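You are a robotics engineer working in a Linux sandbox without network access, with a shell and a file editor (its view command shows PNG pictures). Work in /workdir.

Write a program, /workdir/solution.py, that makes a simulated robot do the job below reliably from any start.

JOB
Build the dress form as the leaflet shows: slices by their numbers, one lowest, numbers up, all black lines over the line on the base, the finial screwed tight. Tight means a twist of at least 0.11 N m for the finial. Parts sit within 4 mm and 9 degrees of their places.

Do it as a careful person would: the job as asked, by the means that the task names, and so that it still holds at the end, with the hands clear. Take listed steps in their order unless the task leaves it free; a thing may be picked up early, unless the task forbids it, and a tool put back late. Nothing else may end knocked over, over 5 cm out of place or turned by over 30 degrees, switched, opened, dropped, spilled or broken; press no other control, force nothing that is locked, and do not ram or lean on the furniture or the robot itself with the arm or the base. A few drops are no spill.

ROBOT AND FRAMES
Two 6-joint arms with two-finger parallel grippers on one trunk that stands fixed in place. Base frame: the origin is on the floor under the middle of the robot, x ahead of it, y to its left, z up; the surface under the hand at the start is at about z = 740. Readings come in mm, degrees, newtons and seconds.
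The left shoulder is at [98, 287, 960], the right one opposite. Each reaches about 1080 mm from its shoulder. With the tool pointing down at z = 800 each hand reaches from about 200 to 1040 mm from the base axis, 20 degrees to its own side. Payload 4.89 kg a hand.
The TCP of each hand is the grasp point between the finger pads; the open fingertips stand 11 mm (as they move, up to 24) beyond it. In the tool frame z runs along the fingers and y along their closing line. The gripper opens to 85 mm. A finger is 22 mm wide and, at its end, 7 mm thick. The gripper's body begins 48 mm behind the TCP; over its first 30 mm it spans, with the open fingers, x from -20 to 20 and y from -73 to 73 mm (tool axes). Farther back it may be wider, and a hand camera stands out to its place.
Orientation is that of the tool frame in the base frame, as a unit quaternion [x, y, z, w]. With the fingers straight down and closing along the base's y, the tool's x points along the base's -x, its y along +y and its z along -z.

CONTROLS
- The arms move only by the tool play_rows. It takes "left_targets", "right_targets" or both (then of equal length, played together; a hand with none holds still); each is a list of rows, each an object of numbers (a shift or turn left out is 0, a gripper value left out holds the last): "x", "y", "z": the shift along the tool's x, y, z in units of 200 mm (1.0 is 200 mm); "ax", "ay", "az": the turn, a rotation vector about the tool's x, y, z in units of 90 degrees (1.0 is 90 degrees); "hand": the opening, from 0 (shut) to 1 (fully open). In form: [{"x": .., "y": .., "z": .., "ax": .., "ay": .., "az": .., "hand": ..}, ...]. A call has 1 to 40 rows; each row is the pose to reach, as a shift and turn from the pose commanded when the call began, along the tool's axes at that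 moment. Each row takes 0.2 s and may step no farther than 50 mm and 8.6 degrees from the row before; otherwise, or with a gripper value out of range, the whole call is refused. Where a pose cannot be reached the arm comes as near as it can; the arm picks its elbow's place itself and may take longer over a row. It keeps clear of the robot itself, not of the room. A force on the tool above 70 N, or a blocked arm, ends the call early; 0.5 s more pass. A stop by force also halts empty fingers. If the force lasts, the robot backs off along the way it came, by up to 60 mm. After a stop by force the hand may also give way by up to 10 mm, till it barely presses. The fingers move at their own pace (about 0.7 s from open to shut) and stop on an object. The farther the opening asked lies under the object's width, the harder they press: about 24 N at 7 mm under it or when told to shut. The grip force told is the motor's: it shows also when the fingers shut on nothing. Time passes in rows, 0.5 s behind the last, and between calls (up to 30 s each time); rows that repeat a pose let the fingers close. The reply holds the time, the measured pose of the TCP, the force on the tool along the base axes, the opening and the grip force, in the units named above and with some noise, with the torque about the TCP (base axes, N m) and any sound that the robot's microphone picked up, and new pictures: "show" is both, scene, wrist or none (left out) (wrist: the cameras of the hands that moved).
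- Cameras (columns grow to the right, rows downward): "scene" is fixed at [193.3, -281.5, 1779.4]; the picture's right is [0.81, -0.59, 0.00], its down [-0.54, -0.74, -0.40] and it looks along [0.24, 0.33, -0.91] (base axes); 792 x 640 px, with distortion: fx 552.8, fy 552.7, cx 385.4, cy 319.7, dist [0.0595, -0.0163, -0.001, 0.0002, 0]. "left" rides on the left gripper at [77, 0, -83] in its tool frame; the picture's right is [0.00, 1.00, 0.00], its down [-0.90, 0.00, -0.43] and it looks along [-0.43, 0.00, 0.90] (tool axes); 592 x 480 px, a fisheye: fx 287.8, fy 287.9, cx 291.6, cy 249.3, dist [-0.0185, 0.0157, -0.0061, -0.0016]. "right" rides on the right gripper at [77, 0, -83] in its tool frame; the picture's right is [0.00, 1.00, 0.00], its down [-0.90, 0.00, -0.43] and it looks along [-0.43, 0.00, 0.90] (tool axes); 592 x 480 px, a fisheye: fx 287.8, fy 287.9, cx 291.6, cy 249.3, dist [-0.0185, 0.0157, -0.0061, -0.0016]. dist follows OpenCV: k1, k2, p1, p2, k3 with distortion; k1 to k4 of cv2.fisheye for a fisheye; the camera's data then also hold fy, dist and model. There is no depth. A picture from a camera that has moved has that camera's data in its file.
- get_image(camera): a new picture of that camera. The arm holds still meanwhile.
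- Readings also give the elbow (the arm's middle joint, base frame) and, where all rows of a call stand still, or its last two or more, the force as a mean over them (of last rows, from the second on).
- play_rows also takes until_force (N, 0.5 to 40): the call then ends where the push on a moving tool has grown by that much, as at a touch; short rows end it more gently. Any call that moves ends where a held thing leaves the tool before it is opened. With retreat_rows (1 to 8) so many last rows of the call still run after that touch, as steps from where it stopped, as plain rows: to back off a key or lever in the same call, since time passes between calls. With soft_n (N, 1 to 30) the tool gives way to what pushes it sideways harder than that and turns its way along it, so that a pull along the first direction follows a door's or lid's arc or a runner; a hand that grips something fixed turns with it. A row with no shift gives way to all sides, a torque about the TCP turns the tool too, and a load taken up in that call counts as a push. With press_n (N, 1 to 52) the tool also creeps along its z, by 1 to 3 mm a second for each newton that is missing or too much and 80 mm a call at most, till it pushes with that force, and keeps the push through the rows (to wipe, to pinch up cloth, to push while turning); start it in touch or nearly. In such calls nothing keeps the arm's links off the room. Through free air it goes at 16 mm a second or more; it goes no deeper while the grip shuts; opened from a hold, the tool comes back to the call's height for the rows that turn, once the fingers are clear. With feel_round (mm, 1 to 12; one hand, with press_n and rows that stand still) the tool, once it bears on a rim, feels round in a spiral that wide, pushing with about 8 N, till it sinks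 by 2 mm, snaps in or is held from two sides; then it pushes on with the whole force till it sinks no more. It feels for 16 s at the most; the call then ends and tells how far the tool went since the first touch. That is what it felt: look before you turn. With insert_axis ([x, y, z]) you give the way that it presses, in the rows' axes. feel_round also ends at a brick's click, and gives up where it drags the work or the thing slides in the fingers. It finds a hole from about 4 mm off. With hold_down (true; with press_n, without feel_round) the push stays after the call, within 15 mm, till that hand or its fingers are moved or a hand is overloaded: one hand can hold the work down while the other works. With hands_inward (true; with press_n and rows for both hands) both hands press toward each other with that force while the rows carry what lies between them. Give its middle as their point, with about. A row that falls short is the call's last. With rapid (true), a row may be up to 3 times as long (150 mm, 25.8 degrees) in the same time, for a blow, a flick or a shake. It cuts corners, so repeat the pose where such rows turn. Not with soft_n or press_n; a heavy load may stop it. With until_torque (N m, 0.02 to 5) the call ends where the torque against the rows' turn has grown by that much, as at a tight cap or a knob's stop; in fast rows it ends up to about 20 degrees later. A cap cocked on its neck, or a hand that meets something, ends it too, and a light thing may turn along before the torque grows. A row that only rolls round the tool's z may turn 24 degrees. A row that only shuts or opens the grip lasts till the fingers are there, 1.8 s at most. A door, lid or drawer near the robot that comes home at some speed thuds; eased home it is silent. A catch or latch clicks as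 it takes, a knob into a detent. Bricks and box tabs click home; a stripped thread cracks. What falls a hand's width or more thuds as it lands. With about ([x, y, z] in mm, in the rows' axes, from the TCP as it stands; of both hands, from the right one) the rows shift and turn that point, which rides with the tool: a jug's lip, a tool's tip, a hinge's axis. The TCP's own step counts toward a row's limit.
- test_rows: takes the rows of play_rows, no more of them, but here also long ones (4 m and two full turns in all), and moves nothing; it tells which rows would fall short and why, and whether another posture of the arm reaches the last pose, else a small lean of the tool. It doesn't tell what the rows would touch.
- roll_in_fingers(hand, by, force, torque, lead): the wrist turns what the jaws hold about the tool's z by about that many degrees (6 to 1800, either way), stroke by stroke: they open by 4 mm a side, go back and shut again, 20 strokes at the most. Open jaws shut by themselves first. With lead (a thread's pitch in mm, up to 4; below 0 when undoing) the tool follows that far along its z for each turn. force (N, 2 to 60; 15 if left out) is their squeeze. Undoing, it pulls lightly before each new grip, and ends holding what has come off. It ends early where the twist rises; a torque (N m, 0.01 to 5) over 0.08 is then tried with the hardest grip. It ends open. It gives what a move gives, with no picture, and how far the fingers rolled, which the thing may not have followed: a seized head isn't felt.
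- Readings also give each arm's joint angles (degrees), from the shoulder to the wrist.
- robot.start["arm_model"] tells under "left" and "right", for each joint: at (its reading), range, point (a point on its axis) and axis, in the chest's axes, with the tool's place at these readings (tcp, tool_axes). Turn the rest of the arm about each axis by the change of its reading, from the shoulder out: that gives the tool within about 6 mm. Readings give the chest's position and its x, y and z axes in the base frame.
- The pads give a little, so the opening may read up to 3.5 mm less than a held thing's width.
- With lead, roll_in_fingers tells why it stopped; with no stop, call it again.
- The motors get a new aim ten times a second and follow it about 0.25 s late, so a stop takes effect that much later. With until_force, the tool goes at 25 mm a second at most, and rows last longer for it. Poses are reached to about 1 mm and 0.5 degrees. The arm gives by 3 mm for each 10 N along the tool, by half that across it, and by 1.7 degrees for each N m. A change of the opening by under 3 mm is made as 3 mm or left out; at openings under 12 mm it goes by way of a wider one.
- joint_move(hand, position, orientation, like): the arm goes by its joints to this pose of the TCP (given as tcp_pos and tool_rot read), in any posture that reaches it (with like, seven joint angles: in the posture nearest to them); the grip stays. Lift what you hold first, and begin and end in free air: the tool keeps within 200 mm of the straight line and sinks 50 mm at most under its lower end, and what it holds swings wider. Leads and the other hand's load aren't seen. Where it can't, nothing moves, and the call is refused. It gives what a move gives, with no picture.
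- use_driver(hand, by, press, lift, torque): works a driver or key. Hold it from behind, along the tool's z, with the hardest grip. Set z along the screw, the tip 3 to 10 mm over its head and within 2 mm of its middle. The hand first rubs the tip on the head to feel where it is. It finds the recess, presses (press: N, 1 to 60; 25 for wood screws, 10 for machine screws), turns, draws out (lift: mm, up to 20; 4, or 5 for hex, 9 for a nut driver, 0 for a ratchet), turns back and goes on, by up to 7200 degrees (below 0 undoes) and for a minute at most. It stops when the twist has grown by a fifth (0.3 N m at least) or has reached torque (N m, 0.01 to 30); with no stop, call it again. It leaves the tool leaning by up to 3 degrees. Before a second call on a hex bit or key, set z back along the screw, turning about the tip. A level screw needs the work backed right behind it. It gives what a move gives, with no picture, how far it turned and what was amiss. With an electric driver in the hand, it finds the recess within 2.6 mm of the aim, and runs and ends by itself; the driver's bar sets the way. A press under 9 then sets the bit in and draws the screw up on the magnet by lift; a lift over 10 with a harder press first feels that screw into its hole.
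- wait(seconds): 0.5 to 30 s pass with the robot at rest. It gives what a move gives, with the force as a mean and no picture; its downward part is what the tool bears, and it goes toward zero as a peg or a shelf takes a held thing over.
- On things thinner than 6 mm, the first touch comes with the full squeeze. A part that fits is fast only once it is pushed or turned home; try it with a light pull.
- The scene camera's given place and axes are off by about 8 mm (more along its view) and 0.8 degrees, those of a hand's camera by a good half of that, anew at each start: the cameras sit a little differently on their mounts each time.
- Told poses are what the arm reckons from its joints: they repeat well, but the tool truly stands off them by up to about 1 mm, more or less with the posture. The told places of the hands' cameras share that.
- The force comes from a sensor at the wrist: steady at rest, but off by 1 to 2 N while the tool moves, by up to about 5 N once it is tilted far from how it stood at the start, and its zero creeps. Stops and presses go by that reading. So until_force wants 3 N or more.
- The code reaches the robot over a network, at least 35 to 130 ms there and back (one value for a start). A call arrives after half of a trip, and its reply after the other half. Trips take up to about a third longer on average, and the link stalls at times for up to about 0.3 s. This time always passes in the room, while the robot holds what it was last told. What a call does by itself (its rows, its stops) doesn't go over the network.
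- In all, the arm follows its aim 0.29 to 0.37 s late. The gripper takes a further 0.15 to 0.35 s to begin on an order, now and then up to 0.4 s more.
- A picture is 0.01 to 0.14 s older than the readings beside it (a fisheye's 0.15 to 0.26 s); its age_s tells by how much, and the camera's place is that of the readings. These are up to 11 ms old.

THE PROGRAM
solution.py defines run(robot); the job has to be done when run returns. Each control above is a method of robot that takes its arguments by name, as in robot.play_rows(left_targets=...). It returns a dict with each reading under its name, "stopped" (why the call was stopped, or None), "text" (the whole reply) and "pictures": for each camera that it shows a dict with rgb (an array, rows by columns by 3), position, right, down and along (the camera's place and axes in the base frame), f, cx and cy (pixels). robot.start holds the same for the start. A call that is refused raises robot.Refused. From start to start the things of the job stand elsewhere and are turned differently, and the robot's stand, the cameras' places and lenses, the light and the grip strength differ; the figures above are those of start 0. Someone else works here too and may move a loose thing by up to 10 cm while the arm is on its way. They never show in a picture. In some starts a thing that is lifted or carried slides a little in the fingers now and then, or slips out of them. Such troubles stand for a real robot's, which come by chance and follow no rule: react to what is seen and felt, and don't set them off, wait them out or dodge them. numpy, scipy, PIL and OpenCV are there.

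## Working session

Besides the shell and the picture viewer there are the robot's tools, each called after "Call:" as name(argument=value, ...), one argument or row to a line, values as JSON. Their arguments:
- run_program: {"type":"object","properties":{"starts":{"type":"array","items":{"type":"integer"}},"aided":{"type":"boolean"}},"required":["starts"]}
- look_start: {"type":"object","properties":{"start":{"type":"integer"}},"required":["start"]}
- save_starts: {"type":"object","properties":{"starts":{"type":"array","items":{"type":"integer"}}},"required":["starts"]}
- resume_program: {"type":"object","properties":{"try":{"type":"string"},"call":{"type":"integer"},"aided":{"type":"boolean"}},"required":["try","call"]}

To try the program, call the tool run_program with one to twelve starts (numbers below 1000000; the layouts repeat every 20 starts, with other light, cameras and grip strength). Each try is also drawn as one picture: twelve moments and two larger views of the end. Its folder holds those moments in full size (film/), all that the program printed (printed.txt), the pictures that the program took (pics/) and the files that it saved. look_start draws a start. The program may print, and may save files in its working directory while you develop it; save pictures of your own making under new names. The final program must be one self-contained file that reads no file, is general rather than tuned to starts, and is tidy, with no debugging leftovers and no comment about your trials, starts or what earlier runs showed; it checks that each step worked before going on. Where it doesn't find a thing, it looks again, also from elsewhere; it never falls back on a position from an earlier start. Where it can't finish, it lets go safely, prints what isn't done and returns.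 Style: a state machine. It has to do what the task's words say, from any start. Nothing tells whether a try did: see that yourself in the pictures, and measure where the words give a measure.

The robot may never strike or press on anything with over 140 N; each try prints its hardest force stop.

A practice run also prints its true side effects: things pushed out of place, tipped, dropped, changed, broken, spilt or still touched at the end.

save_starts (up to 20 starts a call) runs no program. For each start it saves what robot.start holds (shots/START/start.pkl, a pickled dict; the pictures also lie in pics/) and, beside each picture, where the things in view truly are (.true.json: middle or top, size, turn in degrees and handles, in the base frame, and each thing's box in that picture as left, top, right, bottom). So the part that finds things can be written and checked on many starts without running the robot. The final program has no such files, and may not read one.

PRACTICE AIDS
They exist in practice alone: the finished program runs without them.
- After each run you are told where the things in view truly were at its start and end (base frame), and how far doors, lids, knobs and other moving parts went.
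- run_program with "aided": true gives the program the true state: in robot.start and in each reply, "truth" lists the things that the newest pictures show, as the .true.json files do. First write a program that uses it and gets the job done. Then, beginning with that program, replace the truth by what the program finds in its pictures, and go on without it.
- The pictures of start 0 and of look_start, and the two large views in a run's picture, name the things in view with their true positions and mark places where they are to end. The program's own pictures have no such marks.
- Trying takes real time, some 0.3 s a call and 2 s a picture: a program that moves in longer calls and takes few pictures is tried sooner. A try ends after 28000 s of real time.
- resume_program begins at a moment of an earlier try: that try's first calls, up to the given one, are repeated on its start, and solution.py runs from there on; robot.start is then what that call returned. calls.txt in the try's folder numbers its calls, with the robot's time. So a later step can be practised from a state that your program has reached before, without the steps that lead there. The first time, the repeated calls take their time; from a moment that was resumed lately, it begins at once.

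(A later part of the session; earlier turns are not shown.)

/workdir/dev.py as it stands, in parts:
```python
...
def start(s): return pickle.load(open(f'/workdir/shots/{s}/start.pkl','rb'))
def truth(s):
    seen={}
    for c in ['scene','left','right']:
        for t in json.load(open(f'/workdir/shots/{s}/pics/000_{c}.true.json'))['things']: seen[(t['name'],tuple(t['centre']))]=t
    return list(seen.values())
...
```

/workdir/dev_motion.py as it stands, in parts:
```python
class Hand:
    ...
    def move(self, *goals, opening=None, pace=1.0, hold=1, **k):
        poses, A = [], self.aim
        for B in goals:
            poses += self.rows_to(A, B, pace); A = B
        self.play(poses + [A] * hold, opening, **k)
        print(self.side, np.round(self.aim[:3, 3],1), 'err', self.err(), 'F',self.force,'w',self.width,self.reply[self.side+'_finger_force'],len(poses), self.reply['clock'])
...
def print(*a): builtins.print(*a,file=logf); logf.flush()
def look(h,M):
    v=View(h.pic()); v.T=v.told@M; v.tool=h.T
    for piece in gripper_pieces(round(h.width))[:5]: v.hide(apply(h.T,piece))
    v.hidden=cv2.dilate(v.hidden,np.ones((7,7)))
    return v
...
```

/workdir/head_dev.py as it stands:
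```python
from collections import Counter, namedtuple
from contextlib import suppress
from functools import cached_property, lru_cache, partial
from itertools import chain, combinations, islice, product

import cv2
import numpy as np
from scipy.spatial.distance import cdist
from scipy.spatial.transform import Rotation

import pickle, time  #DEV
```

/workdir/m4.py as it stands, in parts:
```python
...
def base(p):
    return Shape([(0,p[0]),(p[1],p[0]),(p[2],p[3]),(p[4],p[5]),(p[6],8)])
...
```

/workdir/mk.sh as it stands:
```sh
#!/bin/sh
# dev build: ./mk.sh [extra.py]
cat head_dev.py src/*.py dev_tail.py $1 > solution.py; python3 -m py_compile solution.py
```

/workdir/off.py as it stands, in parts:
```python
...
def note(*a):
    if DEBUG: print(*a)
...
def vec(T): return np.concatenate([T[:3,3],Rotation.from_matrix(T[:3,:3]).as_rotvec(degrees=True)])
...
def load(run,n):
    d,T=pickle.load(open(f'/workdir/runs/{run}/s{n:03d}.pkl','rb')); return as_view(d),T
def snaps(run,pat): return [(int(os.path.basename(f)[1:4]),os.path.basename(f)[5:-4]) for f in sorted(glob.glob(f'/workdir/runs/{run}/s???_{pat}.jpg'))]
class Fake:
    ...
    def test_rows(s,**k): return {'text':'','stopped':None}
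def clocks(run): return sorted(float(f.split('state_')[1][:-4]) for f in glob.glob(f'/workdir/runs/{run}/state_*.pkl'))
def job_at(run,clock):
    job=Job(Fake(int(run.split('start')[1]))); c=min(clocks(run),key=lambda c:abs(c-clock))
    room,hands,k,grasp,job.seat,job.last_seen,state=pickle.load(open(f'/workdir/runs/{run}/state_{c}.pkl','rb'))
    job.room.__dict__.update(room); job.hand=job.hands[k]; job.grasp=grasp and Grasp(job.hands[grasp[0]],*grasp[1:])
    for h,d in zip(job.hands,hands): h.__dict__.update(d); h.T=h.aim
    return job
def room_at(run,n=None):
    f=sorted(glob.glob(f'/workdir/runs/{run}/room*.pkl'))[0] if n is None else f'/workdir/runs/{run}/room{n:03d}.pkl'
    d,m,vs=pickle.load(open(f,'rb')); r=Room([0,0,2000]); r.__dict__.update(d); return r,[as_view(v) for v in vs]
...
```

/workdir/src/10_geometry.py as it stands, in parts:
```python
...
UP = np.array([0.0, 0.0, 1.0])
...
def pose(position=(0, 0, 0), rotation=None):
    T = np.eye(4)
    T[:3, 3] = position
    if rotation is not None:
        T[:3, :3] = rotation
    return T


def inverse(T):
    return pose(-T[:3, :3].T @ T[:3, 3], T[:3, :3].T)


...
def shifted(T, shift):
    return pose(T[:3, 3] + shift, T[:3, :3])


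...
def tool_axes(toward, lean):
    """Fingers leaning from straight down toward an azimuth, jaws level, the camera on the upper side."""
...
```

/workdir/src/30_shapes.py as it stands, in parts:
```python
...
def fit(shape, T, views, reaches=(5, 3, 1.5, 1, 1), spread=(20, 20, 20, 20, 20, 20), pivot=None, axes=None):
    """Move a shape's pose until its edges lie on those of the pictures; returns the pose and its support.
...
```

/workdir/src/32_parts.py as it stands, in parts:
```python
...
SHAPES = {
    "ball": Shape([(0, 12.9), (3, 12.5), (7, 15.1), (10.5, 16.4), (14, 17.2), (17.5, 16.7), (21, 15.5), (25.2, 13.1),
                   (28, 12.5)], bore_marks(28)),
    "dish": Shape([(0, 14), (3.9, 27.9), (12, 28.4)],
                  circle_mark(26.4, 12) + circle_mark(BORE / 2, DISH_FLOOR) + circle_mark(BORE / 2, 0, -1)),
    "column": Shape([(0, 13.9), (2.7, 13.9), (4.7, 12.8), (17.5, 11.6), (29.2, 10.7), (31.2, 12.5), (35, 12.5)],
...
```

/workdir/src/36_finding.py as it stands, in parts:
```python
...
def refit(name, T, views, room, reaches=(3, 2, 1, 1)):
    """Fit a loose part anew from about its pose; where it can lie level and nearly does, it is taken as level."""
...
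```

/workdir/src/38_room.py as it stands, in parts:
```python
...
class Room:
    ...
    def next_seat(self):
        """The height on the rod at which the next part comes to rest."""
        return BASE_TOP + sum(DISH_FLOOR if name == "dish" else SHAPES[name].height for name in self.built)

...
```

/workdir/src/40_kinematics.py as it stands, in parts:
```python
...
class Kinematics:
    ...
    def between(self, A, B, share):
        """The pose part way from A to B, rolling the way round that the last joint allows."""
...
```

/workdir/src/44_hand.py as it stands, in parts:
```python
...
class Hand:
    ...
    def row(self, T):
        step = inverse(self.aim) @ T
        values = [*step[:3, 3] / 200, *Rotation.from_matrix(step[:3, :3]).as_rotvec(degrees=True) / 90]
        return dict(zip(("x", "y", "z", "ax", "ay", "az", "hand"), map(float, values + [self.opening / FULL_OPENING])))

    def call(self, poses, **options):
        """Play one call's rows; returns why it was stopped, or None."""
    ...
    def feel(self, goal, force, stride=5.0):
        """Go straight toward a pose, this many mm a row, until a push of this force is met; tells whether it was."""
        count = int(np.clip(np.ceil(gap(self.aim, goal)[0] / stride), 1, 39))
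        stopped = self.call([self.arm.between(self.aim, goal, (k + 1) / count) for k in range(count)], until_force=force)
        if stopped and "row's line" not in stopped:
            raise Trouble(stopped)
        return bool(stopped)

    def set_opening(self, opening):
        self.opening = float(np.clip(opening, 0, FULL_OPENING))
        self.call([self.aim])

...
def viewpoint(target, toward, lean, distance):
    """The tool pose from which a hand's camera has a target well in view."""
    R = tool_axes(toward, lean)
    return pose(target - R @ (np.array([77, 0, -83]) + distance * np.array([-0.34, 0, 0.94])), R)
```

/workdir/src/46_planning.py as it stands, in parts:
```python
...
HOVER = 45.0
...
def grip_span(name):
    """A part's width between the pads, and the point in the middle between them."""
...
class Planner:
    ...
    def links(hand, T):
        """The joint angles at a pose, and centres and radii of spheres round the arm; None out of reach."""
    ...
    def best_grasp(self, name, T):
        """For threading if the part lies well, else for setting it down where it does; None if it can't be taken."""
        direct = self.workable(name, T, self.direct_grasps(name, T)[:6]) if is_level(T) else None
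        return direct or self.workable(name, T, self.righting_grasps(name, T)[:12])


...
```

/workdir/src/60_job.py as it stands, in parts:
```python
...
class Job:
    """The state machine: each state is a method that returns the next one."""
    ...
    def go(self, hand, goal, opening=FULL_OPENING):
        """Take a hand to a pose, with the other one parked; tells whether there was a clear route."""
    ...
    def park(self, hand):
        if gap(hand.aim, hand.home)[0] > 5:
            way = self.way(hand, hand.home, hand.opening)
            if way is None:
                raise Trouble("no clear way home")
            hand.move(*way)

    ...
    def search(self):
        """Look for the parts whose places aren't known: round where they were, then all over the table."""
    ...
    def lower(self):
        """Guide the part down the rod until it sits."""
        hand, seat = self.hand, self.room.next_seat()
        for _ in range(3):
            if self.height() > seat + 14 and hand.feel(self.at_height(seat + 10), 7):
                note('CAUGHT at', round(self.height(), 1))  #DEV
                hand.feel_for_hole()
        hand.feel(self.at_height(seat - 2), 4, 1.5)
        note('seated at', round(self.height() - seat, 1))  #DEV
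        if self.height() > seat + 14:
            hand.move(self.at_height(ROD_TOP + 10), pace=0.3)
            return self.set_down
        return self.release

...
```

View /workdir/tmp/a.png

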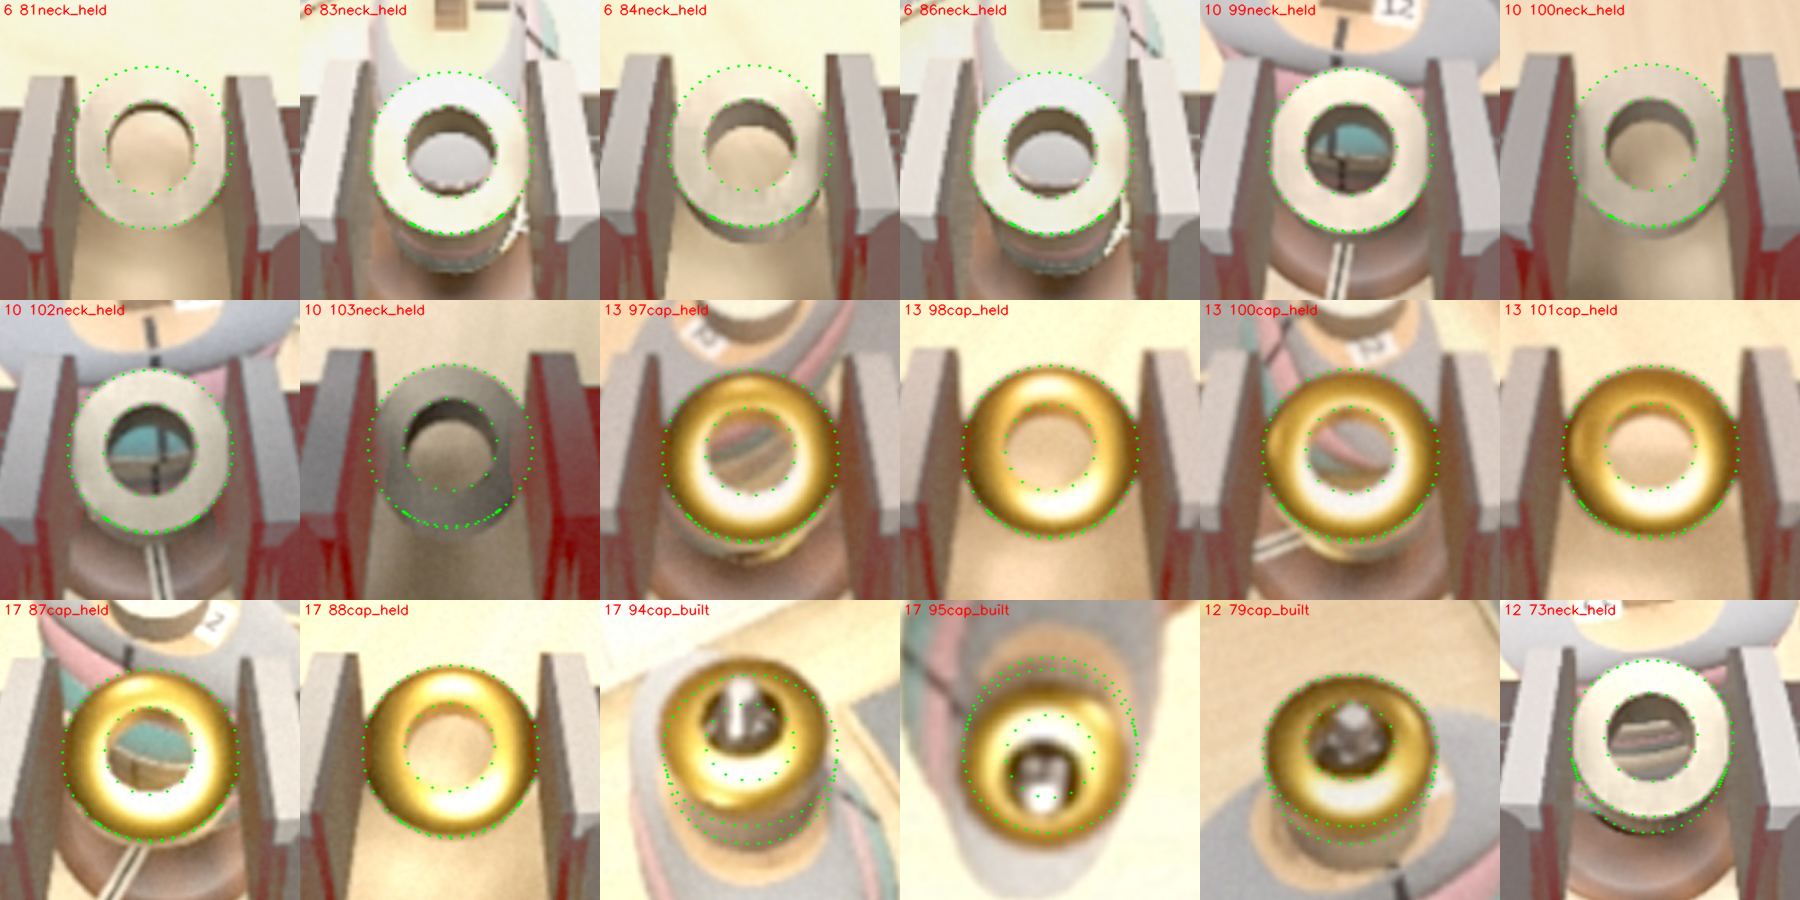

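```bash
cd /workdir; cat > t19.py <<'E'
from off import *
im=cv2.imread('runs/011_start17/film.png'); cv2.imwrite('tmp/b.png',cv2.resize(im[600:],None,fx=1.5,fy=1.5,interpolation=cv2.INTER_CUBIC))
run='011_start17'; job=job_at(run,1100); r=job.room; print(list(r.built),r.next_seat(),vec(r.base))
L=[load(run,n) for n,t in snaps(run,'cap_built')]
vs=[v for v,T in L]
for f in sorted(glob.glob(f'runs/{run}/room*.pkl'))[-3:-2]: vs2=room_at(run,int(f[-7:-4]))[1]
print([ (v.eye-r.base[:3,3]).round() for v in vs[:3]])
for dz in (-3,0,3,6):
    T=r.base@pose((r.next_seat()+dz)*UP); P,q=fit(SHAPES['cap'],T,vs[:2],(4,3,2,1,1),(2,2,4,0.3,0.3,2)); print(dz,vec(inverse(r.base)@P),q)
E
python3 t19.py; grep -n "seated at" runs/011_start{17,12,13,10}/log.txt | awk -F: '{printf "%s ", $3} END{print ""}' | sed 's/seated at//g'
```

```text
['ball', 'dish', 'column', 'plate', 'slice 1', 'slice 2', 'slice 3', 'slice 4', 'slice 5', 'slice 6', 'slice 7', 'slice 8', 'slice 9', 'slice 10', 'slice 11', 'slice 12', 'neck'] 253.0 [677.52 -18.64 740.     0.     0.    -9.  ]
[array([-86.,  44., 423.]), array([-102.,    6.,  533.]), array([-102.,    6.,  534.])]
-3 [  1.17   0.92 251.63  -0.    -0.     0.  ] 0.5812521353095946
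0 [  0.79   1.02 252.37  -0.     0.    -0.  ] 0.5763900379506846
3 [  0.34   1.14 253.21  -0.     0.    -0.  ] 0.5622929598352836
6 [  0.01   1.02 258.74   0.    -0.    -0.  ] 0.3177143106769583
 2.5  -2.5  0.2  -0.1  0.9  4.7  6.9  1.1  2.2  2.3  -0.9  -0.5  0.6  -1.1  -1.4  0.5  -2.6  -1.4  1.4  -0.1  1.2  -0.1  0.6  0.3  -0.5  -1.0  -0.7  -0.5  -0.5  -0.2  -0.8  -0.9  -1.1  -0.8  -1.2  -1.0  0.1  0.4  0.2  0.2  0.3  -0.5  -1.1  0.6  -0.9  -0.8  0.1  -1.1  -0.4  -1.1  -1.8  -1.5  -1.8  -1.5  0.4  -0.9  0.4  -0.2  -0.7  -0.2  -0.4  -0.8  0.4  -1.2  -0.8  -0.9  -2.2  -1.8  -1.1  -0.5  -1.9  -1.6 
```

View /workdir/tmp/b.png

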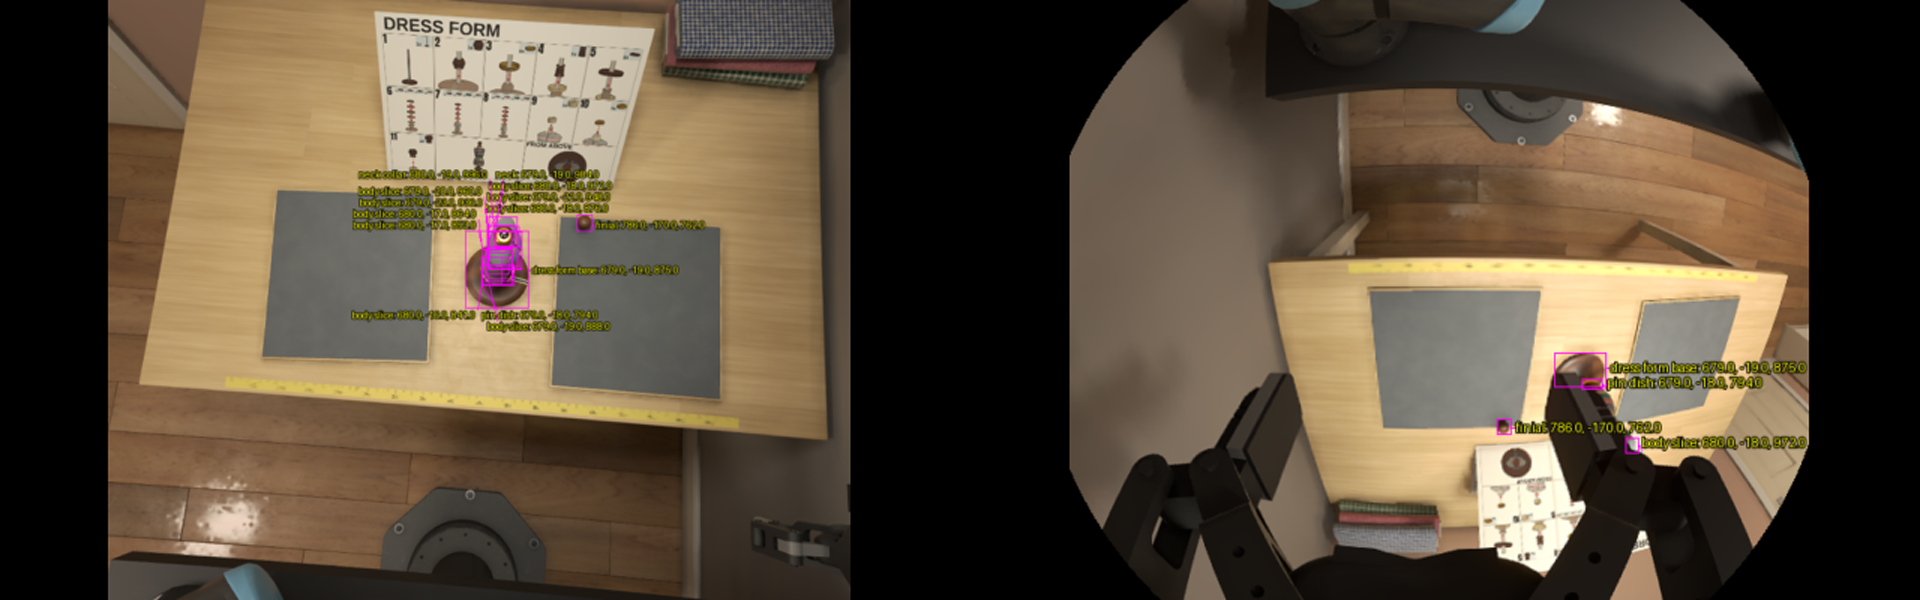

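```bash
cd /workdir; cat > t19.py <<'E'
from off import *
seen={}
for s in range(20):
    for t in truth(s):
        if t['tilt']==0: seen.setdefault(t['name'],set()).add((tuple(t['size']),t['centre'][2]))
for k,v in seen.items(): print(k,sorted(v)[:26])
for run in ['011_start17','011_start12','011_start13','011_start10','011_start6']:
    print(run,[ (l.split('[')[1].split(']')[0].split()[:2]) for l in open(f'runs/{run}/log.txt') if l.startswith('rod')][-5:])
    print([vec(job_at(run,c).room.base)[:2].round(1).tolist() for c in clocks(run)[::3]])
E
python3 t19.py
```

```text
dress form base [((116.0, 116.0, 270.0), 875.0)]
stem ball [((35.0, 35.0, 28.0), 762.0)]
stem column [((28.0, 28.0, 35.0), 765.0)]
hip plate [((70.0, 44.0, 9.0), 752.0)]
body slice [((54.0, 36.0, 12.0), 754.0), ((59.0, 40.0, 12.0), 754.0), ((65.0, 48.0, 12.0), 754.0), ((68.0, 45.0, 12.0), 754.0), ((68.0, 51.0, 12.0), 754.0), ((71.0, 50.0, 12.0), 754.0), ((74.0, 49.0, 12.0), 754.0), ((76.0, 50.0, 12.0), 754.0), ((78.0, 44.0, 12.0), 754.0)]
pin dish [((57.0, 57.0, 12.0), 754.0)]
011_start17 [['0.01', '-0.26'], ['1.49', '-0.06'], ['0.', '0.16'], ['-1.48', '-0.26'], ['-3.', '0.43']]
[[679.1, -17.8], [679.9, -17.0], [678.3, -17.7], [678.7, -17.9], [678.6, -17.6], [678.3, -18.0], [678.5, -17.5], [678.4, -17.7], [678.1, -17.9], [677.5, -18.6], [677.5, -18.6]]
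011_start12 [['0.', '-0.36'], ['0.', '-0.22'], ['-0.', '-0.2'], ['-0.02', '-0.43'], ['0.02', '-0.43']]
[[531.5, -79.7], [531.8, -79.1], [531.9, -78.3], [531.6, -78.5], [531.5, -79.1], [531.7, -79.1], [531.5, -79.2], [531.6, -78.9], [531.6, -78.9], [532.0, -78.7]]
011_start13 [['0.', '-0.72'], ['1.5', '0.29'], ['1.48', '0.72'], ['-0.', '0.17'], ['-0.03', '-0.07']]
[[677.4, -21.3], [677.3, -21.2], [677.3, -21.2], [677.4, -20.9], [677.8, -20.9], [677.3, -18.7], [677.3, -19.1], [677.0, -19.5], [676.7, -19.2], [676.6, -19.3], [677.0, -19.5], [677.0, -19.5], [677.0, -19.5]]
011_start10 [['0.01', '0.13'], ['0.01', '-0.04'], ['-1.5', '1.43'], ['-1.52', '0.65'], ['-1.48', '-0.08']]
[[570.9, -116.8], [571.7, -115.4], [571.7, -115.4], [571.7, -115.4], [570.6, -116.7], [570.5, -116.3], [570.2, -116.5], [570.3, -116.7], [570.1, -116.6], [570.1, -116.6], [569.6, -117.0], [569.6, -117.0], [569.5, -116.7], [569.5, -116.7], [570.8, -115.1], [570.8, -115.9]]
011_start6 [['-0.01', '0.48'], ['0.01', '-0.01'], ['0.01', '-0.18'], ['-0.', '-0.22'], ['1.51', '0.5']]
[[715.5, -64.2], [715.9, -63.9], [715.6, -64.4], [715.4, -64.2], [714.6, -65.1], [716.3, -64.0], [715.1, -64.5], [714.9, -65.3], [715.4, -64.4], [715.4, -64.4], [715.4, -64.4]]
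```

```bash
cd /workdir; F='s/stopped in row/ST/; s/(right hand): //; s/(left hand): //; s/the force on the tool changed by as much as was asked/force/; s/err \[[^]]*\]//; s/; the commanded.*//'; awk '/== slice 5 plan/{p=1} /== slice 5 align/{p=0} p' runs/011_start1/log.txt | awk '/== slice 5 (search|approach)/{s=1} /== slice 5 (plan|grip)/{s=0} !s' | cut -c1-230 | sed "$F" | head -60; python3 - <<'E'
import re,glob
for s in (1,5,6,10,12,13,17,19):
    out=[];cur=None
    for l in open(f'/workdir/runs/011_start{s}/log.txt'):
        if l.startswith('=='):
            if cur and 'slice' in cur[0]: out.append(f"{cur[0].split()[2]}:"+'/'.join(cur[1][-1:]))
            cur=(l,[]) if ' grip ' in l else None
        elif cur:
            m=re.search(r' w ([\d.]+) ([\d.]+)',l)
            if m: cur[1].append(f'{m[1]}@{m[2]}')
    print(s,' '.join(out))
E
python3 -c "
from off import *
print([round(grip_span(f'slice {n}')[0],1) for n in range(1,13)])"
```

```text
== slice 5 plan 802.1 cpu 52
grasp left [460.9   86.68 748.     0.     0.    22.78] tool az 23 lean 55 direct 61
== slice 5 grip 813.0 cpu 52
l 9 {'until_force': 4} [451.21  82.07 771.51]  F [-0.3 -0.3 -2.8] w 61.2 0.1 t 815.6  
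l 1  [451.21  82.07 771.51]  F [-0.14 -0.3  -2.67] w 40.0 0.0 t 816.9  
l 1  [451.7  82.3 771.9]  F [-0.03 -0.42 -2.6 ] w 37.1 1.7 t 819.0 ST 1 the held thing left the tool
l 2  [451.7  82.3 772. ]  F [ 0.24 -0.51 -2.57] w 36.7 2.5 t 820.5 ST 2 the held thing left the tool
l 2  [451.7  82.2 772. ]  F [ 0.33 -0.78 -2.77] w 36.7 12.7 t 822.0 ST 2 the held thing left the tool
l 2  [451.7  82.2 772.1]  F [ 0.19 -0.81 -2.8 ] w 38.2 9.7 t 822.9 ST 2 the held thing left the tool
l 2  [451.7  82.2 772.1]  F [ 0.23 -0.73 -2.84] w 36.7 4.5 t 824.6  
l 2  [451.7  82.2 772.1]  F [ 0.27 -0.67 -2.9 ] w 37.1 10.0 t 826.3 ST 2 the held thing left the tool
l 1  [451.7  82.2 772.1]  F [ 0.24 -0.7  -2.91] w 61.2 0.0 t 827.6  
l 4  [451.21  82.07 816.51]  F [-0.3 -0.3 -3.4] w 61.2 0.1 t 829.1  
== slice 5 plan 843.0 cpu 53
grasp left [463.13  87.12 748.     0.     0.    23.08] tool az 23 lean 55 direct 61
== slice 5 grip 852.6 cpu 53
l 10 {'until_force': 4} [453.38  82.74 771.51]  F [ 0.5 -0.5 -3.2] w 61.2 0.1 t 855.5  
l 1  [453.38  82.74 771.51]  F [ 0.08 -1.28 -3.42] w 40.0 0.0 t 857.0  
l 1  [453.3  82.8 771.4]  F [-0.06 -1.28 -3.19] w 37.4 1.5 t 859.1 ST 1 the held thing left the tool
l 2  [453.3  82.8 771.5]  F [-0.11 -1.32 -3.34] w 37.4 11.9 t 860.7 ST 2 the held thing left the tool
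l 2  [453.3  82.8 771.4]  F [-0.09 -1.28 -3.38] w 36.0 8.5 t 862.3 ST 2 the held thing left the tool
l 2  [453.3  82.8 771.4]  F [-0.11 -1.29 -3.31] w 35.3 4.2 t 864.9  
l 2  [453.3  82.7 771.5]  F [-0.18 -1.35 -3.27] w 36.7 12.2 t 867.0 ST 2 the held thing left the tool
l 2  [453.3  82.7 771.5]  F [-0.16 -1.32 -3.29] w 37.4 13.7 t 868.2 ST 2 the held thing left the tool
l 1  [453.3  82.7 771.5]  F [-0.14 -1.36 -3.26] w 60.8 0.1 t 869.5  
l 4  [453.38  82.74 816.51]  F [ 0.  -1.  -3.2] w 61.2 0.1 t 871.0  
== slice 5 plan 884.9 cpu 54
grasp left [465.55  88.29 748.     0.     0.    23.1 ] tool az 23 lean 55 direct 61
== slice 5 grip 894.3 cpu 55
l 10 {'until_force': 4} [455.86  83.58 771.51]  F [ 0.  -1.1 -2.2] w 60.8 0.0 t 897.1  
l 1  [455.86  83.58 771.51]  F [ 0.01 -0.36 -2.3 ] w 40.0 0.1 t 898.7  
l 1  [456.1  83.6 771.5]  F [-0.01 -0.22 -2.29] w 35.6 15.7 t 900.8 ST 1 the held thing left the tool
l 2  [456.1  83.6 771.5]  F [ 0.02 -0.26 -2.31] w 37.4 11.5 t 902.4 ST 2 the held thing left the tool
l 2  [456.1  83.6 771.5]  F [ 0.09 -0.32 -2.25] w 34.9 9.6 t 904.2  
l 2  [456.1  83.6 771.6]  F [ 0.2  -0.34 -2.21] w 37.1 2.3 t 905.2 ST 2 the held thing left the tool
l 2  [456.1  83.6 771.6]  F [ 0.26 -0.27 -2.2 ] w 36.7 6.6 t 907.0  
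l 4  [456.   84.  816.6]  F [-0.9 -0.2 -2.9] w 34.6 1.1 t 908.8 ST 4 the held thing left the tool
TROUBLE ST 4 the held thing left the tool
== slice 5 recover 908.8 cpu 55
l 2  [456.   84.  816.6]  F [-0.97 -0.04 -3.07] w 32.8 0.0 t 909.9  
l 1  [456.   84.  816.6]  F [-1.01 -0.07 -3.09] w 52.9 0.1 t 911.4  
l 7  [402.9   62.16 856.65]  F [ 0.  -1.  -3.5] w 52.9 0.1 t 913.5  
== slice 5 plan 913.5 cpu 55
== slice 5 plan 927.4 cpu 56
grasp left [467.85  86.35 748.     0.     0.    22.21] tool az 22 lean 55 direct 61
== slice 5 grip 937.2 cpu 56
l 10 {'until_force': 4} [458.02  81.53 771.51]  F [ 0.5 -0.7 -2.7] w 60.8 0.0 t 940.0  
l 1  [458.02  81.53 771.51]  F [ 0.42 -0.79 -2.74] w 40.0 0.0 t 941.3  
l 1  [458.02  81.53 771.51]  F [ 0.53 -0.73 -2.88] w 36.7 3.9 t 943.5  
l 2  [458.02  81.53 771.51]  F [ 0.57 -0.66 -2.96] w 36.4 16.1 t 945.3  
l 4  [458.1  81.4 816.6]  F [ 0.  -0.8 -3.5] w 33.8 0.0 t 947.3 ST 4 the held thing left the tool
TROUBLE ST 4 the held thing left the tool
== slice 5 recover 947.3 cpu 56
l 2  [458.1  81.4 816.6]  F [-0.1  -0.84 -3.3 ] w 33.8 0.0 t 948.4  
l 1  [458.1  81.4 816.6]  F [-0.09 -0.83 -3.28] w 52.9 0.0 t 949.8  
l 7  [405.11  59.21 856.59]  F [ 0.5 -0.1 -3.3] w 52.9 0.1 t 951.9  
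== slice 5 plan 951.9 cpu 56
== slice 5 plan 965.8 cpu 57
grasp left [469.65  81.83 748.     0.     0.    22.48] tool az 22 lean 55 direct 61
== slice 5 grip 975.2 cpu 58
1 1:45.7@6.1 2:45.7@6.3 3:44.3@3.4 3:44.6@5.1 4:39.2@10.2 5:61.2@0.1 5:61.2@0.1 5:34.6@1.1 5:33.8@0.0 5:34.6@12.2 6:32.8@7.2 7:36.4@6.2 8:43.6@4.6
5 1:46.3@4.8 2:46.3@5.3 3:44.7@4.8 4:40.8@4.7 4:41.1@4.7 4:41.1@3.9 5:35.6@4.7 5:35.6@5.7 6:32.8@6.4 6:32.8@7.1
6 1:46.8@5.0 2:46.4@5.7 3:45.1@5.5 4:41.2@5.6 5:36.0@6.4 5:36.0@5.8 6:33.1@6.3 7:36.8@5.7 8:44.9@4.1 8:44.9@3.8 9:46.8@5.2 9:47.2@5.3 10:46.4@6.4 11:39.6@5.9 11:39.6@4.7 12:30.8@7.3 12:31.6@6.0
10 1:46.0@6.6 1:46.8@5.2 2:46.4@6.3 3:44.0@6.8 3:44.8@6.1 4:40.4@7.3 4:40.8@6.5 5:35.6@5.7 5:36.0@6.1 6:32.8@10.4 6:32.8@9.8 7:36.4@7.4 8:44.8@4.2 8:44.4@4.9 8:44.8@4.6 9:46.4@7.4 10:46.0@5.6 10:45.6@5.4 10:46.4@6.4 11:39.2@5.7 12:31.6@5.5
12 1:46.8@4.5 2:47.2@5.0 3:45.6@4.9 4:40.7@4.0 4:41.6@5.0 5:35.9@6.3 6:33.6@6.4 7:37.2@5.1 8:45.1@3.3 9:47.7@4.9 10:46.8@5.4 11:39.9@5.3 12:32.3@4.9
13 1:46.9@3.5 2:46.2@5.0 3:45.2@4.0 3:45.2@4.2 4:41.1@4.3 5:33.3@0.0 5:35.7@4.8 5:35.7@4.7 5:35.7@4.5 6:33.3@5.5 7:36.7@4.7 8:43.9@4.0 9:46.9@5.1 10:45.9@4.8 10:45.9@4.0 11:39.1@4.7 11:40.1@4.4 12:31.6@5.0
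17 1:46.5@4.3 2:46.5@4.6 3:44.5@3.9 3:44.8@5.4 4:40.0@4.1 4:41.2@4.6 5:35.5@4.8 5:35.5@4.9 6:32.8@6.7 6:33.2@5.8 6:33.2@6.0 6:32.8@6.9 7:36.8@4.9 8:44.5@3.2 8:44.5@3.8 9:46.8@4.5 10:46.0@6.0 10:46.0@5.1 11:39.5@4.4 12:31.2@5.2
19 1:47.3@4.1 2:46.8@4.2 3:44.8@5.7 3:45.1@3.9 4:41.2@5.1 5:36.1@4.6 6:33.3@6.3 7:37.2@5.1 7:36.1@2.8 7:37.2@4.3 8:44.8@4.0 9:47.6@4.3 9:47.3@4.3 10:46.5@4.4 10:45.1@2.1
[np.float64(49.8), np.float64(49.6), np.float64(48.1), np.float64(44.0), np.float64(38.6), np.float64(35.6), np.float64(39.8), np.float64(47.8), np.float64(49.8), np.float64(49.0), np.float64(42.6), np.float64(34.6)]
```

```bash
cd /workdir
cat > exp.py <<'E'

def run(robot):
    job=Job(robot); job.start(); room=job.room; L,R=job.hands
    import json
    st=pickle.load(open('/workdir/runs/011_start1/room001.pkl','rb')); room.__dict__.update(st[0]); L.mount,R.mount=st[1]
    room.loose['ball']=pose((394.8,-305,748))
    # 1. format of test_rows
    for T in (pose((500,-200,900),tool_axes(180,0)), pose((245,-525,842),tool_axes(0,25)), pose((1500,0,900),tool_axes(180,0))):
        t=time.time(); r=robot.test_rows(right_targets=[R.row(R.arm.between(R.aim,T,k/3)) for k in (1,2,3)])
        note('TEST',round(time.time()-t,2),{k:v for k,v in r.items() if k not in('pictures',)})
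    # 2. sizes
    for name in ('neck','cap','finial'):
        T=room.loose[name]; hand=L if T[1,3]>-90 else R
        job.go(hand,viewpoint(T[:3,3],180,0,200)); r=robot.get_image(camera=hand.side)
        note('TRUTH',name,vec(T),[t for t in r['truth'] if 'slice' not in t['name']] if isinstance(r['truth'],list) else r['truth'])
    # 3. closing strategies on slice 5
    name='slice 5'; w=grip_span(name)[0]
    for seq in ([1,-2,-5],[2.5,-0.5,-3.5],[1.5,-14],[1.5,-14,-8,-5],[0.5,-2.5,-5.5,-8.5],[1.5,-9]):
        T=room.loose[name]; g=job.planner.best_grasp(name,T); hand=g.hand
        job.go(hand,shifted(T@inverse(g.hold),HOVER*UP),g.opening)
        T,q=refit(name,T,[hand.look()],room,(6,3,2,1,1)); room.loose[name]=T; note('SEQ',seq,vec(T),q)
        hand.feel(T@inverse(g.hold),4)
        for d in seq: hand.set_opening(w+d)
        for k in range(3): hand.call([hand.aim]*2)
        hand.set_opening(g.opening); hand.move(shifted(hand.aim,HOVER*UP))
    # 4. oracle against the model
    for h in job.hands: job.park(h)
    rng=np.random.default_rng(0); out=[]; t=time.time()
    while len(out)<260 and time.time()-t<400:
        hand=job.hands[len(out)%2]
        T=pose((rng.uniform(215,380),rng.uniform(-560,450),rng.choice([772,772,820,900])),tool_axes(rng.uniform(0,360),rng.choice([0,25,55,55])))
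        if job.planner.links(hand,T) is None: continue
        mid=pose((520,-250*hand.arm.mirror[1],1100),tool_axes(180,0)); over=shifted(T,(120,0,0))
        if job.planner.links(hand,over) is None: continue
        poses=[mid]+[hand.arm.between(mid,over,k/6) for k in range(1,7)]+[hand.arm.between(over,T,k/12) for k in range(1,13)]
        if any(job.planner.links(hand,P) is None for P in poses): continue
        r=robot.test_rows(**{hand.side+'_targets':[hand.row(P) for P in poses]}); out.append((hand.side,poses,r['text']))
    note('oracle',len(out),time.time()-t); pickle.dump(out,open('oracle.pkl','wb'))
E
./mk.sh exp.py
```

```text
(no output)
```

Call:
run_program(
  starts=[1],
  aided=true,
)

```text
start 1: the program ran to its end; ended at 145 s after 340 calls; force stops 0; side effects: none; picture: runs/012_start1/film.png
truly, at the start (base frame, mm): dress form base middle [493.0, -96.0, 875.0], turned -58.0 degrees; stem ball middle [395.0, -305.0, 762.0], turned -135.0 degrees; pin dish middle [521.0, 180.0, 754.0], turned 32.0 degrees; stem column middle [554.0, 279.0, 765.0], turned -148.0 degrees; hip plate middle [478.0, -233.0, 750.0], turned -179.0 degrees; body slice middle [436.0, -511.0, 754.0], turned 8.0 degrees; body slice middle [290.0, 150.0, 754.0], turned -85.0 degrees; body slice middle [316.0, -239.0, 752.0], turned 74.0 degrees; body slice middle [380.0, 259.0, 754.0], turned -96.0 degrees; body slice middle [460.0, 87.0, 754.0], turned 23.0 degrees; body slice middle [309.0, -514.0, 754.0], turned -148.0 degrees; body slice middle [302.0, 273.0, 754.0], turned -172.0 degrees; body slice middle [431.0, -424.0, 754.0], turned -115.0 degrees; body slice middle [378.0, 159.0, 754.0], turned -89.0 degrees; body slice middle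 [319.0, -400.0, 754.0], turned -83.0 degrees; body slice middle [454.0, 319.0, 752.0], turned -66.0 degrees
truly, at the end (base frame, mm): dress form base middle [493.0, -96.0, 875.0], turned -58.0 degrees; stem ball middle [395.0, -305.0, 762.0], turned -135.0 degrees; pin dish middle [521.0, 180.0, 754.0], turned 32.0 degrees; stem column middle [554.0, 279.0, 765.0], turned -148.0 degrees; hip plate middle [478.0, -233.0, 750.0], turned -179.0 degrees; body slice middle [436.0, -511.0, 754.0], turned 8.0 degrees; body slice middle [290.0, 150.0, 754.0], turned -85.0 degrees; body slice middle [316.0, -239.0, 752.0], turned 74.0 degrees; body slice middle [380.0, 259.0, 754.0], turned -96.0 degrees; body slice middle [466.0, 87.0, 754.0], turned 23.0 degrees; body slice middle [309.0, -514.0, 754.0], turned -148.0 degrees; body slice middle [302.0, 273.0, 754.0], turned -172.0 degrees; body slice middle [431.0, -424.0, 754.0], turned -115.0 degrees; body slice middle [378.0, 159.0, 754.0], turned -89.0 degrees; body slice middle [319.0, -400.0, 754.0], turned -83.0 degrees; body slice middle [454.0, 319.0, 752.0], turned -66.0 degrees
```

```bash
cd /workdir; F='s/stopped in row/ST/; s/(right hand): //; s/(left hand): //; s/the force on the tool changed by as much as was asked/force/; s/err \[[^]]*\]//; s/; the commanded.*//; s/\[[^]]*\] *F \[[^]]*\]//'; grep "TEST\|TRUTH\|oracle" runs/012_start1/log.txt | cut -c1-1500; awk '/SEQ/{p=1} p' runs/012_start1/log.txt | sed "$F" | cut -c1-110 | grep -v "^l \(4\|9\|10\) " | head -70
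```

```text
TEST 0.49 {'stopped': None, 'text': 'every row is in reach', 'every row is in reach': '', 'truth': [{'name': 'dress form base', 'centre': [493.0, -96.0, 875.0], 'size': [116.0, 116.0, 270.0], 'yaw': -58.0, 'tilt': 0, 'foot_top_z': [740.0, 1010.0]}, {'name': 'stem ball', 'centre': [395.0, -305.0, 762.0], 'size': [35.0, 35.0, 28.0], 'yaw': -135.0, 'tilt': 0, 'foot_top_z': [748.0, 776.0]}, {'name': 'pin dish', 'centre': [521.0, 180.0, 754.0], 'size': [57.0, 57.0, 12.0], 'yaw': 32.0, 'tilt': 0, 'foot_top_z': [748.0, 760.0]}, {'name': 'stem column', 'centre': [554.0, 279.0, 765.0], 'size': [28.0, 28.0, 35.0], 'yaw': -148.0, 'tilt': 0, 'foot_top_z': [748.0, 783.0]}, {'name': 'hip plate', 'centre': [478.0, -233.0, 750.0], 'size': [70.0, 44.0, 9.0], 'yaw': -179.0, 'tilt': 17, 'foot_top_z': [739.0, 762.0]}, {'name': 'body slice', 'centre': [436.0, -511.0, 754.0], 'size': [76.0, 50.0, 12.0], 'yaw': 8.0, 'tilt': 0, 'foot_top_z': [748.0, 760.0]}, {'name': 'body slice', 'centre': [290.0, 150.0, 754.0], 'size': [76.0, 50.0, 12.0], 'yaw': -85.0, 'tilt': 0, 'foot_top_z': [748.0, 760.0]}, {'name': 'body slice', 'centre': [316.0, -239.0, 752.0], 'size': [74.0, 49.0, 12.0], 'yaw': 74.0, 'tilt': 9, 'foot_top_z': [739.0, 765.0]}, {'name': 'body slice', 'centre': [380.0, 259.0, 754.0], 'size': [68.0, 45.0, 12.0], 'yaw': -96.0, 'tilt': 0, 'foot_top_z': [748.0, 760.0]}, {'name': 'body slice', 'centre': [460.0, 87.0, 754.0], 'size': [59.0, 40.0, 12.0], 'yaw': 23.0, 'tilt': 0, 'foot_top_z': [748.0, 76
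TEST 0.36 {'stopped': None, 'text': "right hand would fall short: row 2, 3 (row 2: the arm would meet the robot's body; short by 118.0 mm and 48.0 degrees; no clear posture reaches the last pose from here; it does with the tool turned by [-19.0, 21.0, -9.0] degrees about the base axes)", 'right hand would fall short': "row 2, 3 (row 2: the arm would meet the robot's body; short by 118.0 mm and 48.0 degrees; no clear posture reaches the last pose from here; it does with the tool turned by [-19.0, 21.0, -9.0] degrees about the base axes)", 'truth': [{'name': 'dress form base', 'centre': [493.0, -96.0, 875.0], 'size': [116.0, 116.0, 270.0], 'yaw': -58.0, 'tilt': 0, 'foot_top_z': [740.0, 1010.0]}, {'name': 'stem ball', 'centre': [395.0, -305.0, 762.0], 'size': [35.0, 35.0, 28.0], 'yaw': -135.0, 'tilt': 0, 'foot_top_z': [748.0, 776.0]}, {'name': 'pin dish', 'centre': [521.0, 180.0, 754.0], 'size': [57.0, 57.0, 12.0], 'yaw': 32.0, 'tilt': 0, 'foot_top_z': [748.0, 760.0]}, {'name': 'stem column', 'centre': [554.0, 279.0, 765.0], 'size': [28.0, 28.0, 35.0], 'yaw': -148.0, 'tilt': 0, 'foot_top_z': [748.0, 783.0]}, {'name': 'hip plate', 'centre': [478.0, -233.0, 750.0], 'size': [70.0, 44.0, 9.0], 'yaw': -179.0, 'tilt': 17, 'foot_top_z': [739.0, 762.0]}, {'name': 'body slice', 'centre': [436.0, -511.0, 754.0], 'size': [76.0, 50.0, 12.0], 'yaw': 8.0, 'tilt': 0, 'foot_top_z': [748.0, 760.0]}, {'name': 'body slice', 'centre': [290.0, 150.0, 754.0], 'size': [76.0, 50.0, 12.0], 'yaw': -85.0,
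TEST 0.17 {'stopped': None, 'text': 'right hand would fall short: row 2, 3 (row 2: joint 3 at its end (1 is at the shoulder); short by 260.0 mm and 0.0 degrees; no clear posture reaches the last pose from here)', 'right hand would fall short': 'row 2, 3 (row 2: joint 3 at its end (1 is at the shoulder); short by 260.0 mm and 0.0 degrees; no clear posture reaches the last pose from here)', 'truth': [{'name': 'dress form base', 'centre': [493.0, -96.0, 875.0], 'size': [116.0, 116.0, 270.0], 'yaw': -58.0, 'tilt': 0, 'foot_top_z': [740.0, 1010.0]}, {'name': 'stem ball', 'centre': [395.0, -305.0, 762.0], 'size': [35.0, 35.0, 28.0], 'yaw': -135.0, 'tilt': 0, 'foot_top_z': [748.0, 776.0]}, {'name': 'pin dish', 'centre': [521.0, 180.0, 754.0], 'size': [57.0, 57.0, 12.0], 'yaw': 32.0, 'tilt': 0, 'foot_top_z': [748.0, 760.0]}, {'name': 'stem column', 'centre': [554.0, 279.0, 765.0], 'size': [28.0, 28.0, 35.0], 'yaw': -148.0, 'tilt': 0, 'foot_top_z': [748.0, 783.0]}, {'name': 'hip plate', 'centre': [478.0, -233.0, 750.0], 'size': [70.0, 44.0, 9.0], 'yaw': -179.0, 'tilt': 17, 'foot_top_z': [739.0, 762.0]}, {'name': 'body slice', 'centre': [436.0, -511.0, 754.0], 'size': [76.0, 50.0, 12.0], 'yaw': 8.0, 'tilt': 0, 'foot_top_z': [748.0, 760.0]}, {'name': 'body slice', 'centre': [290.0, 150.0, 754.0], 'size': [76.0, 50.0, 12.0], 'yaw': -85.0, 'tilt': 0, 'foot_top_z': [748.0, 760.0]}, {'name': 'body slice', 'centre': [316.0, -239.0, 752.0], 'size': [74.0, 49.0, 12.0], 'yaw': 74.0, 'tilt': 9, 
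TRUTH neck [579.35  18.21 747.25  30.07   8.55   9.49] [{'name': 'dress form base', 'centre': [493.0, -96.0, 875.0], 'size': [116.0, 116.0, 270.0], 'yaw': -58.0, 'tilt': 0, 'foot_top_z': [740.0, 1010.0]}, {'name': 'stem ball', 'centre': [395.0, -305.0, 762.0], 'size': [35.0, 35.0, 28.0], 'yaw': -135.0, 'tilt': 0, 'foot_top_z': [748.0, 776.0]}, {'name': 'pin dish', 'centre': [521.0, 180.0, 754.0], 'size': [57.0, 57.0, 12.0], 'yaw': 32.0, 'tilt': 0, 'foot_top_z': [748.0, 760.0]}, {'name': 'stem column', 'centre': [554.0, 279.0, 765.0], 'size': [28.0, 28.0, 35.0], 'yaw': -148.0, 'tilt': 0, 'foot_top_z': [748.0, 783.0]}, {'name': 'hip plate', 'centre': [478.0, -233.0, 750.0], 'size': [70.0, 44.0, 9.0], 'yaw': -179.0, 'tilt': 17, 'foot_top_z': [739.0, 762.0]}]
TRUTH cap [ 520.94 -431.81  748.      0.      0.     -0.09] [{'name': 'dress form base', 'centre': [493.0, -96.0, 875.0], 'size': [116.0, 116.0, 270.0], 'yaw': -58.0, 'tilt': 0, 'foot_top_z': [740.0, 1010.0]}, {'name': 'stem ball', 'centre': [395.0, -305.0, 762.0], 'size': [35.0, 35.0, 28.0], 'yaw': -135.0, 'tilt': 0, 'foot_top_z': [748.0, 776.0]}, {'name': 'pin dish', 'centre': [521.0, 180.0, 754.0], 'size': [57.0, 57.0, 12.0], 'yaw': 32.0, 'tilt': 0, 'foot_top_z': [748.0, 760.0]}, {'name': 'stem column', 'centre': [554.0, 279.0, 765.0], 'size': [28.0, 28.0, 35.0], 'yaw': -148.0, 'tilt': 0, 'foot_top_z': [748.0, 783.0]}, {'name': 'hip plate', 'centre': [478.0, -233.0, 750.0], 'size': [70.0, 44.0, 9.0], 'yaw': -179.0, 'tilt': 17, 'foot_top_z': [739.0, 762.0]}]
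TRUTH finial [ 581.13 -332.58  748.     -0.     -0.   -139.99] [{'name': 'dress form base', 'centre': [493.0, -96.0, 875.0], 'size': [116.0, 116.0, 270.0], 'yaw': -58.0, 'tilt': 0, 'foot_top_z': [740.0, 1010.0]}, {'name': 'stem ball', 'centre': [395.0, -305.0, 762.0], 'size': [35.0, 35.0, 28.0], 'yaw': -135.0, 'tilt': 0, 'foot_top_z': [748.0, 776.0]}, {'name': 'pin dish', 'centre': [521.0, 180.0, 754.0], 'size': [57.0, 57.0, 12.0], 'yaw': 32.0, 'tilt': 0, 'foot_top_z': [748.0, 760.0]}, {'name': 'stem column', 'centre': [554.0, 279.0, 765.0], 'size': [28.0, 28.0, 35.0], 'yaw': -148.0, 'tilt': 0, 'foot_top_z': [748.0, 783.0]}, {'name': 'hip plate', 'centre': [478.0, -233.0, 750.0], 'size': [70.0, 44.0, 9.0], 'yaw': -179.0, 'tilt': 17, 'foot_top_z': [739.0, 762.0]}]
oracle 260 41.815091371536255
SEQ [1, -2, -5] [461.15  86.34 748.     0.     0.    22.19] 0.37770701477330426
l 1   w 39.2 0.0 t 34.9  
l 1   w 37.1 2.4 t 36.5  
l 1   w 33.8 0.2 t 38.7 ST 1 the held thing left the tool
l 2   w 35.6 5.5 t 40.7  
l 2   w 35.6 5.5 t 41.8  
l 2   w 35.6 5.7 t 42.9  
l 1   w 60.8 0.1 t 44.4  
l 2   w 60.8 0.0 t 47.2  
SEQ [2.5, -0.5, -3.5] [461.69  87.06 748.     0.     0.    22.97] 0.42191263247893135
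l 1   w 40.7 0.0 t 51.1  
l 1   w 38.5 1.3 t 52.6  
l 1   w 35.3 6.2 t 53.7  
l 2   w 35.3 6.3 t 54.8  
l 2   w 35.3 6.9 t 55.9  
l 2   w 35.3 6.6 t 57.0  
l 1   w 60.8 0.1 t 58.5  
l 2   w 60.8 0.0 t 61.3  
SEQ [1.5, -14] [462.01  87.14 748.     0.     0.    23.34] 0.3792661325405024
l 1   w 40.7 0.0 t 65.4  
l 1   w 32.4 39.9 t 67.4  
l 2   w 32.4 39.2 t 68.5  
l 2   w 32.4 40.0 t 69.6  
l 2   w 32.4 39.8 t 70.7  
l 1   w 61.2 0.0 t 72.0  
l 2   w 61.2 0.0 t 74.8  
SEQ [1.5, -14, -8, -5] [462.63  86.51 748.     0.     0.    23.61] 0.40365922104715
l 1   w 40.0 0.0 t 78.9  
l 1   w 32.4 38.8 t 81.0  
l 1   w 33.5 20.1 t 82.7  
l 1   w 34.6 15.0 t 84.3  
l 2   w 42.8 1.5 t 85.1 ST 2 the held thing left the tool
l 2   w 35.6 7.3 t 87.0  
l 2   w 35.6 5.4 t 88.8  
l 1   w 60.8 0.0 t 90.3  
l 2   w 60.8 0.0 t 93.0  
SEQ [0.5, -2.5, -5.5, -8.5] [464.7   87.21 748.     0.     0.    23.66] 0.3932357305612333
l 1   w 38.9 1.1 t 97.1  
l 1   w 36.4 3.8 t 98.4  
l 1   w 34.9 8.8 t 99.7  
l 1   w 33.5 18.2 t 101.0  
l 2   w 33.5 18.1 t 102.1  
l 2   w 33.5 18.2 t 103.2  
l 2   w 33.5 18.0 t 104.3  
l 1   w 60.5 0.0 t 105.9  
l 2   w 60.5 0.1 t 108.6  
SEQ [1.5, -9] [465.4   86.68 748.     0.     0.    23.09] 0.39434002506990923
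l 1   w 40.3 0.1 t 112.5  
l 1   w 33.5 18.6 t 114.5  
l 2   w 33.5 18.4 t 115.6  
l 2   w 33.5 18.7 t 116.7  
l 2   w 33.5 19.0 t 117.8  
l 1   w 60.5 0.0 t 119.1  
l 25   w 60.5 0.1 t 126.4  
oracle 260 41.815091371536255
```

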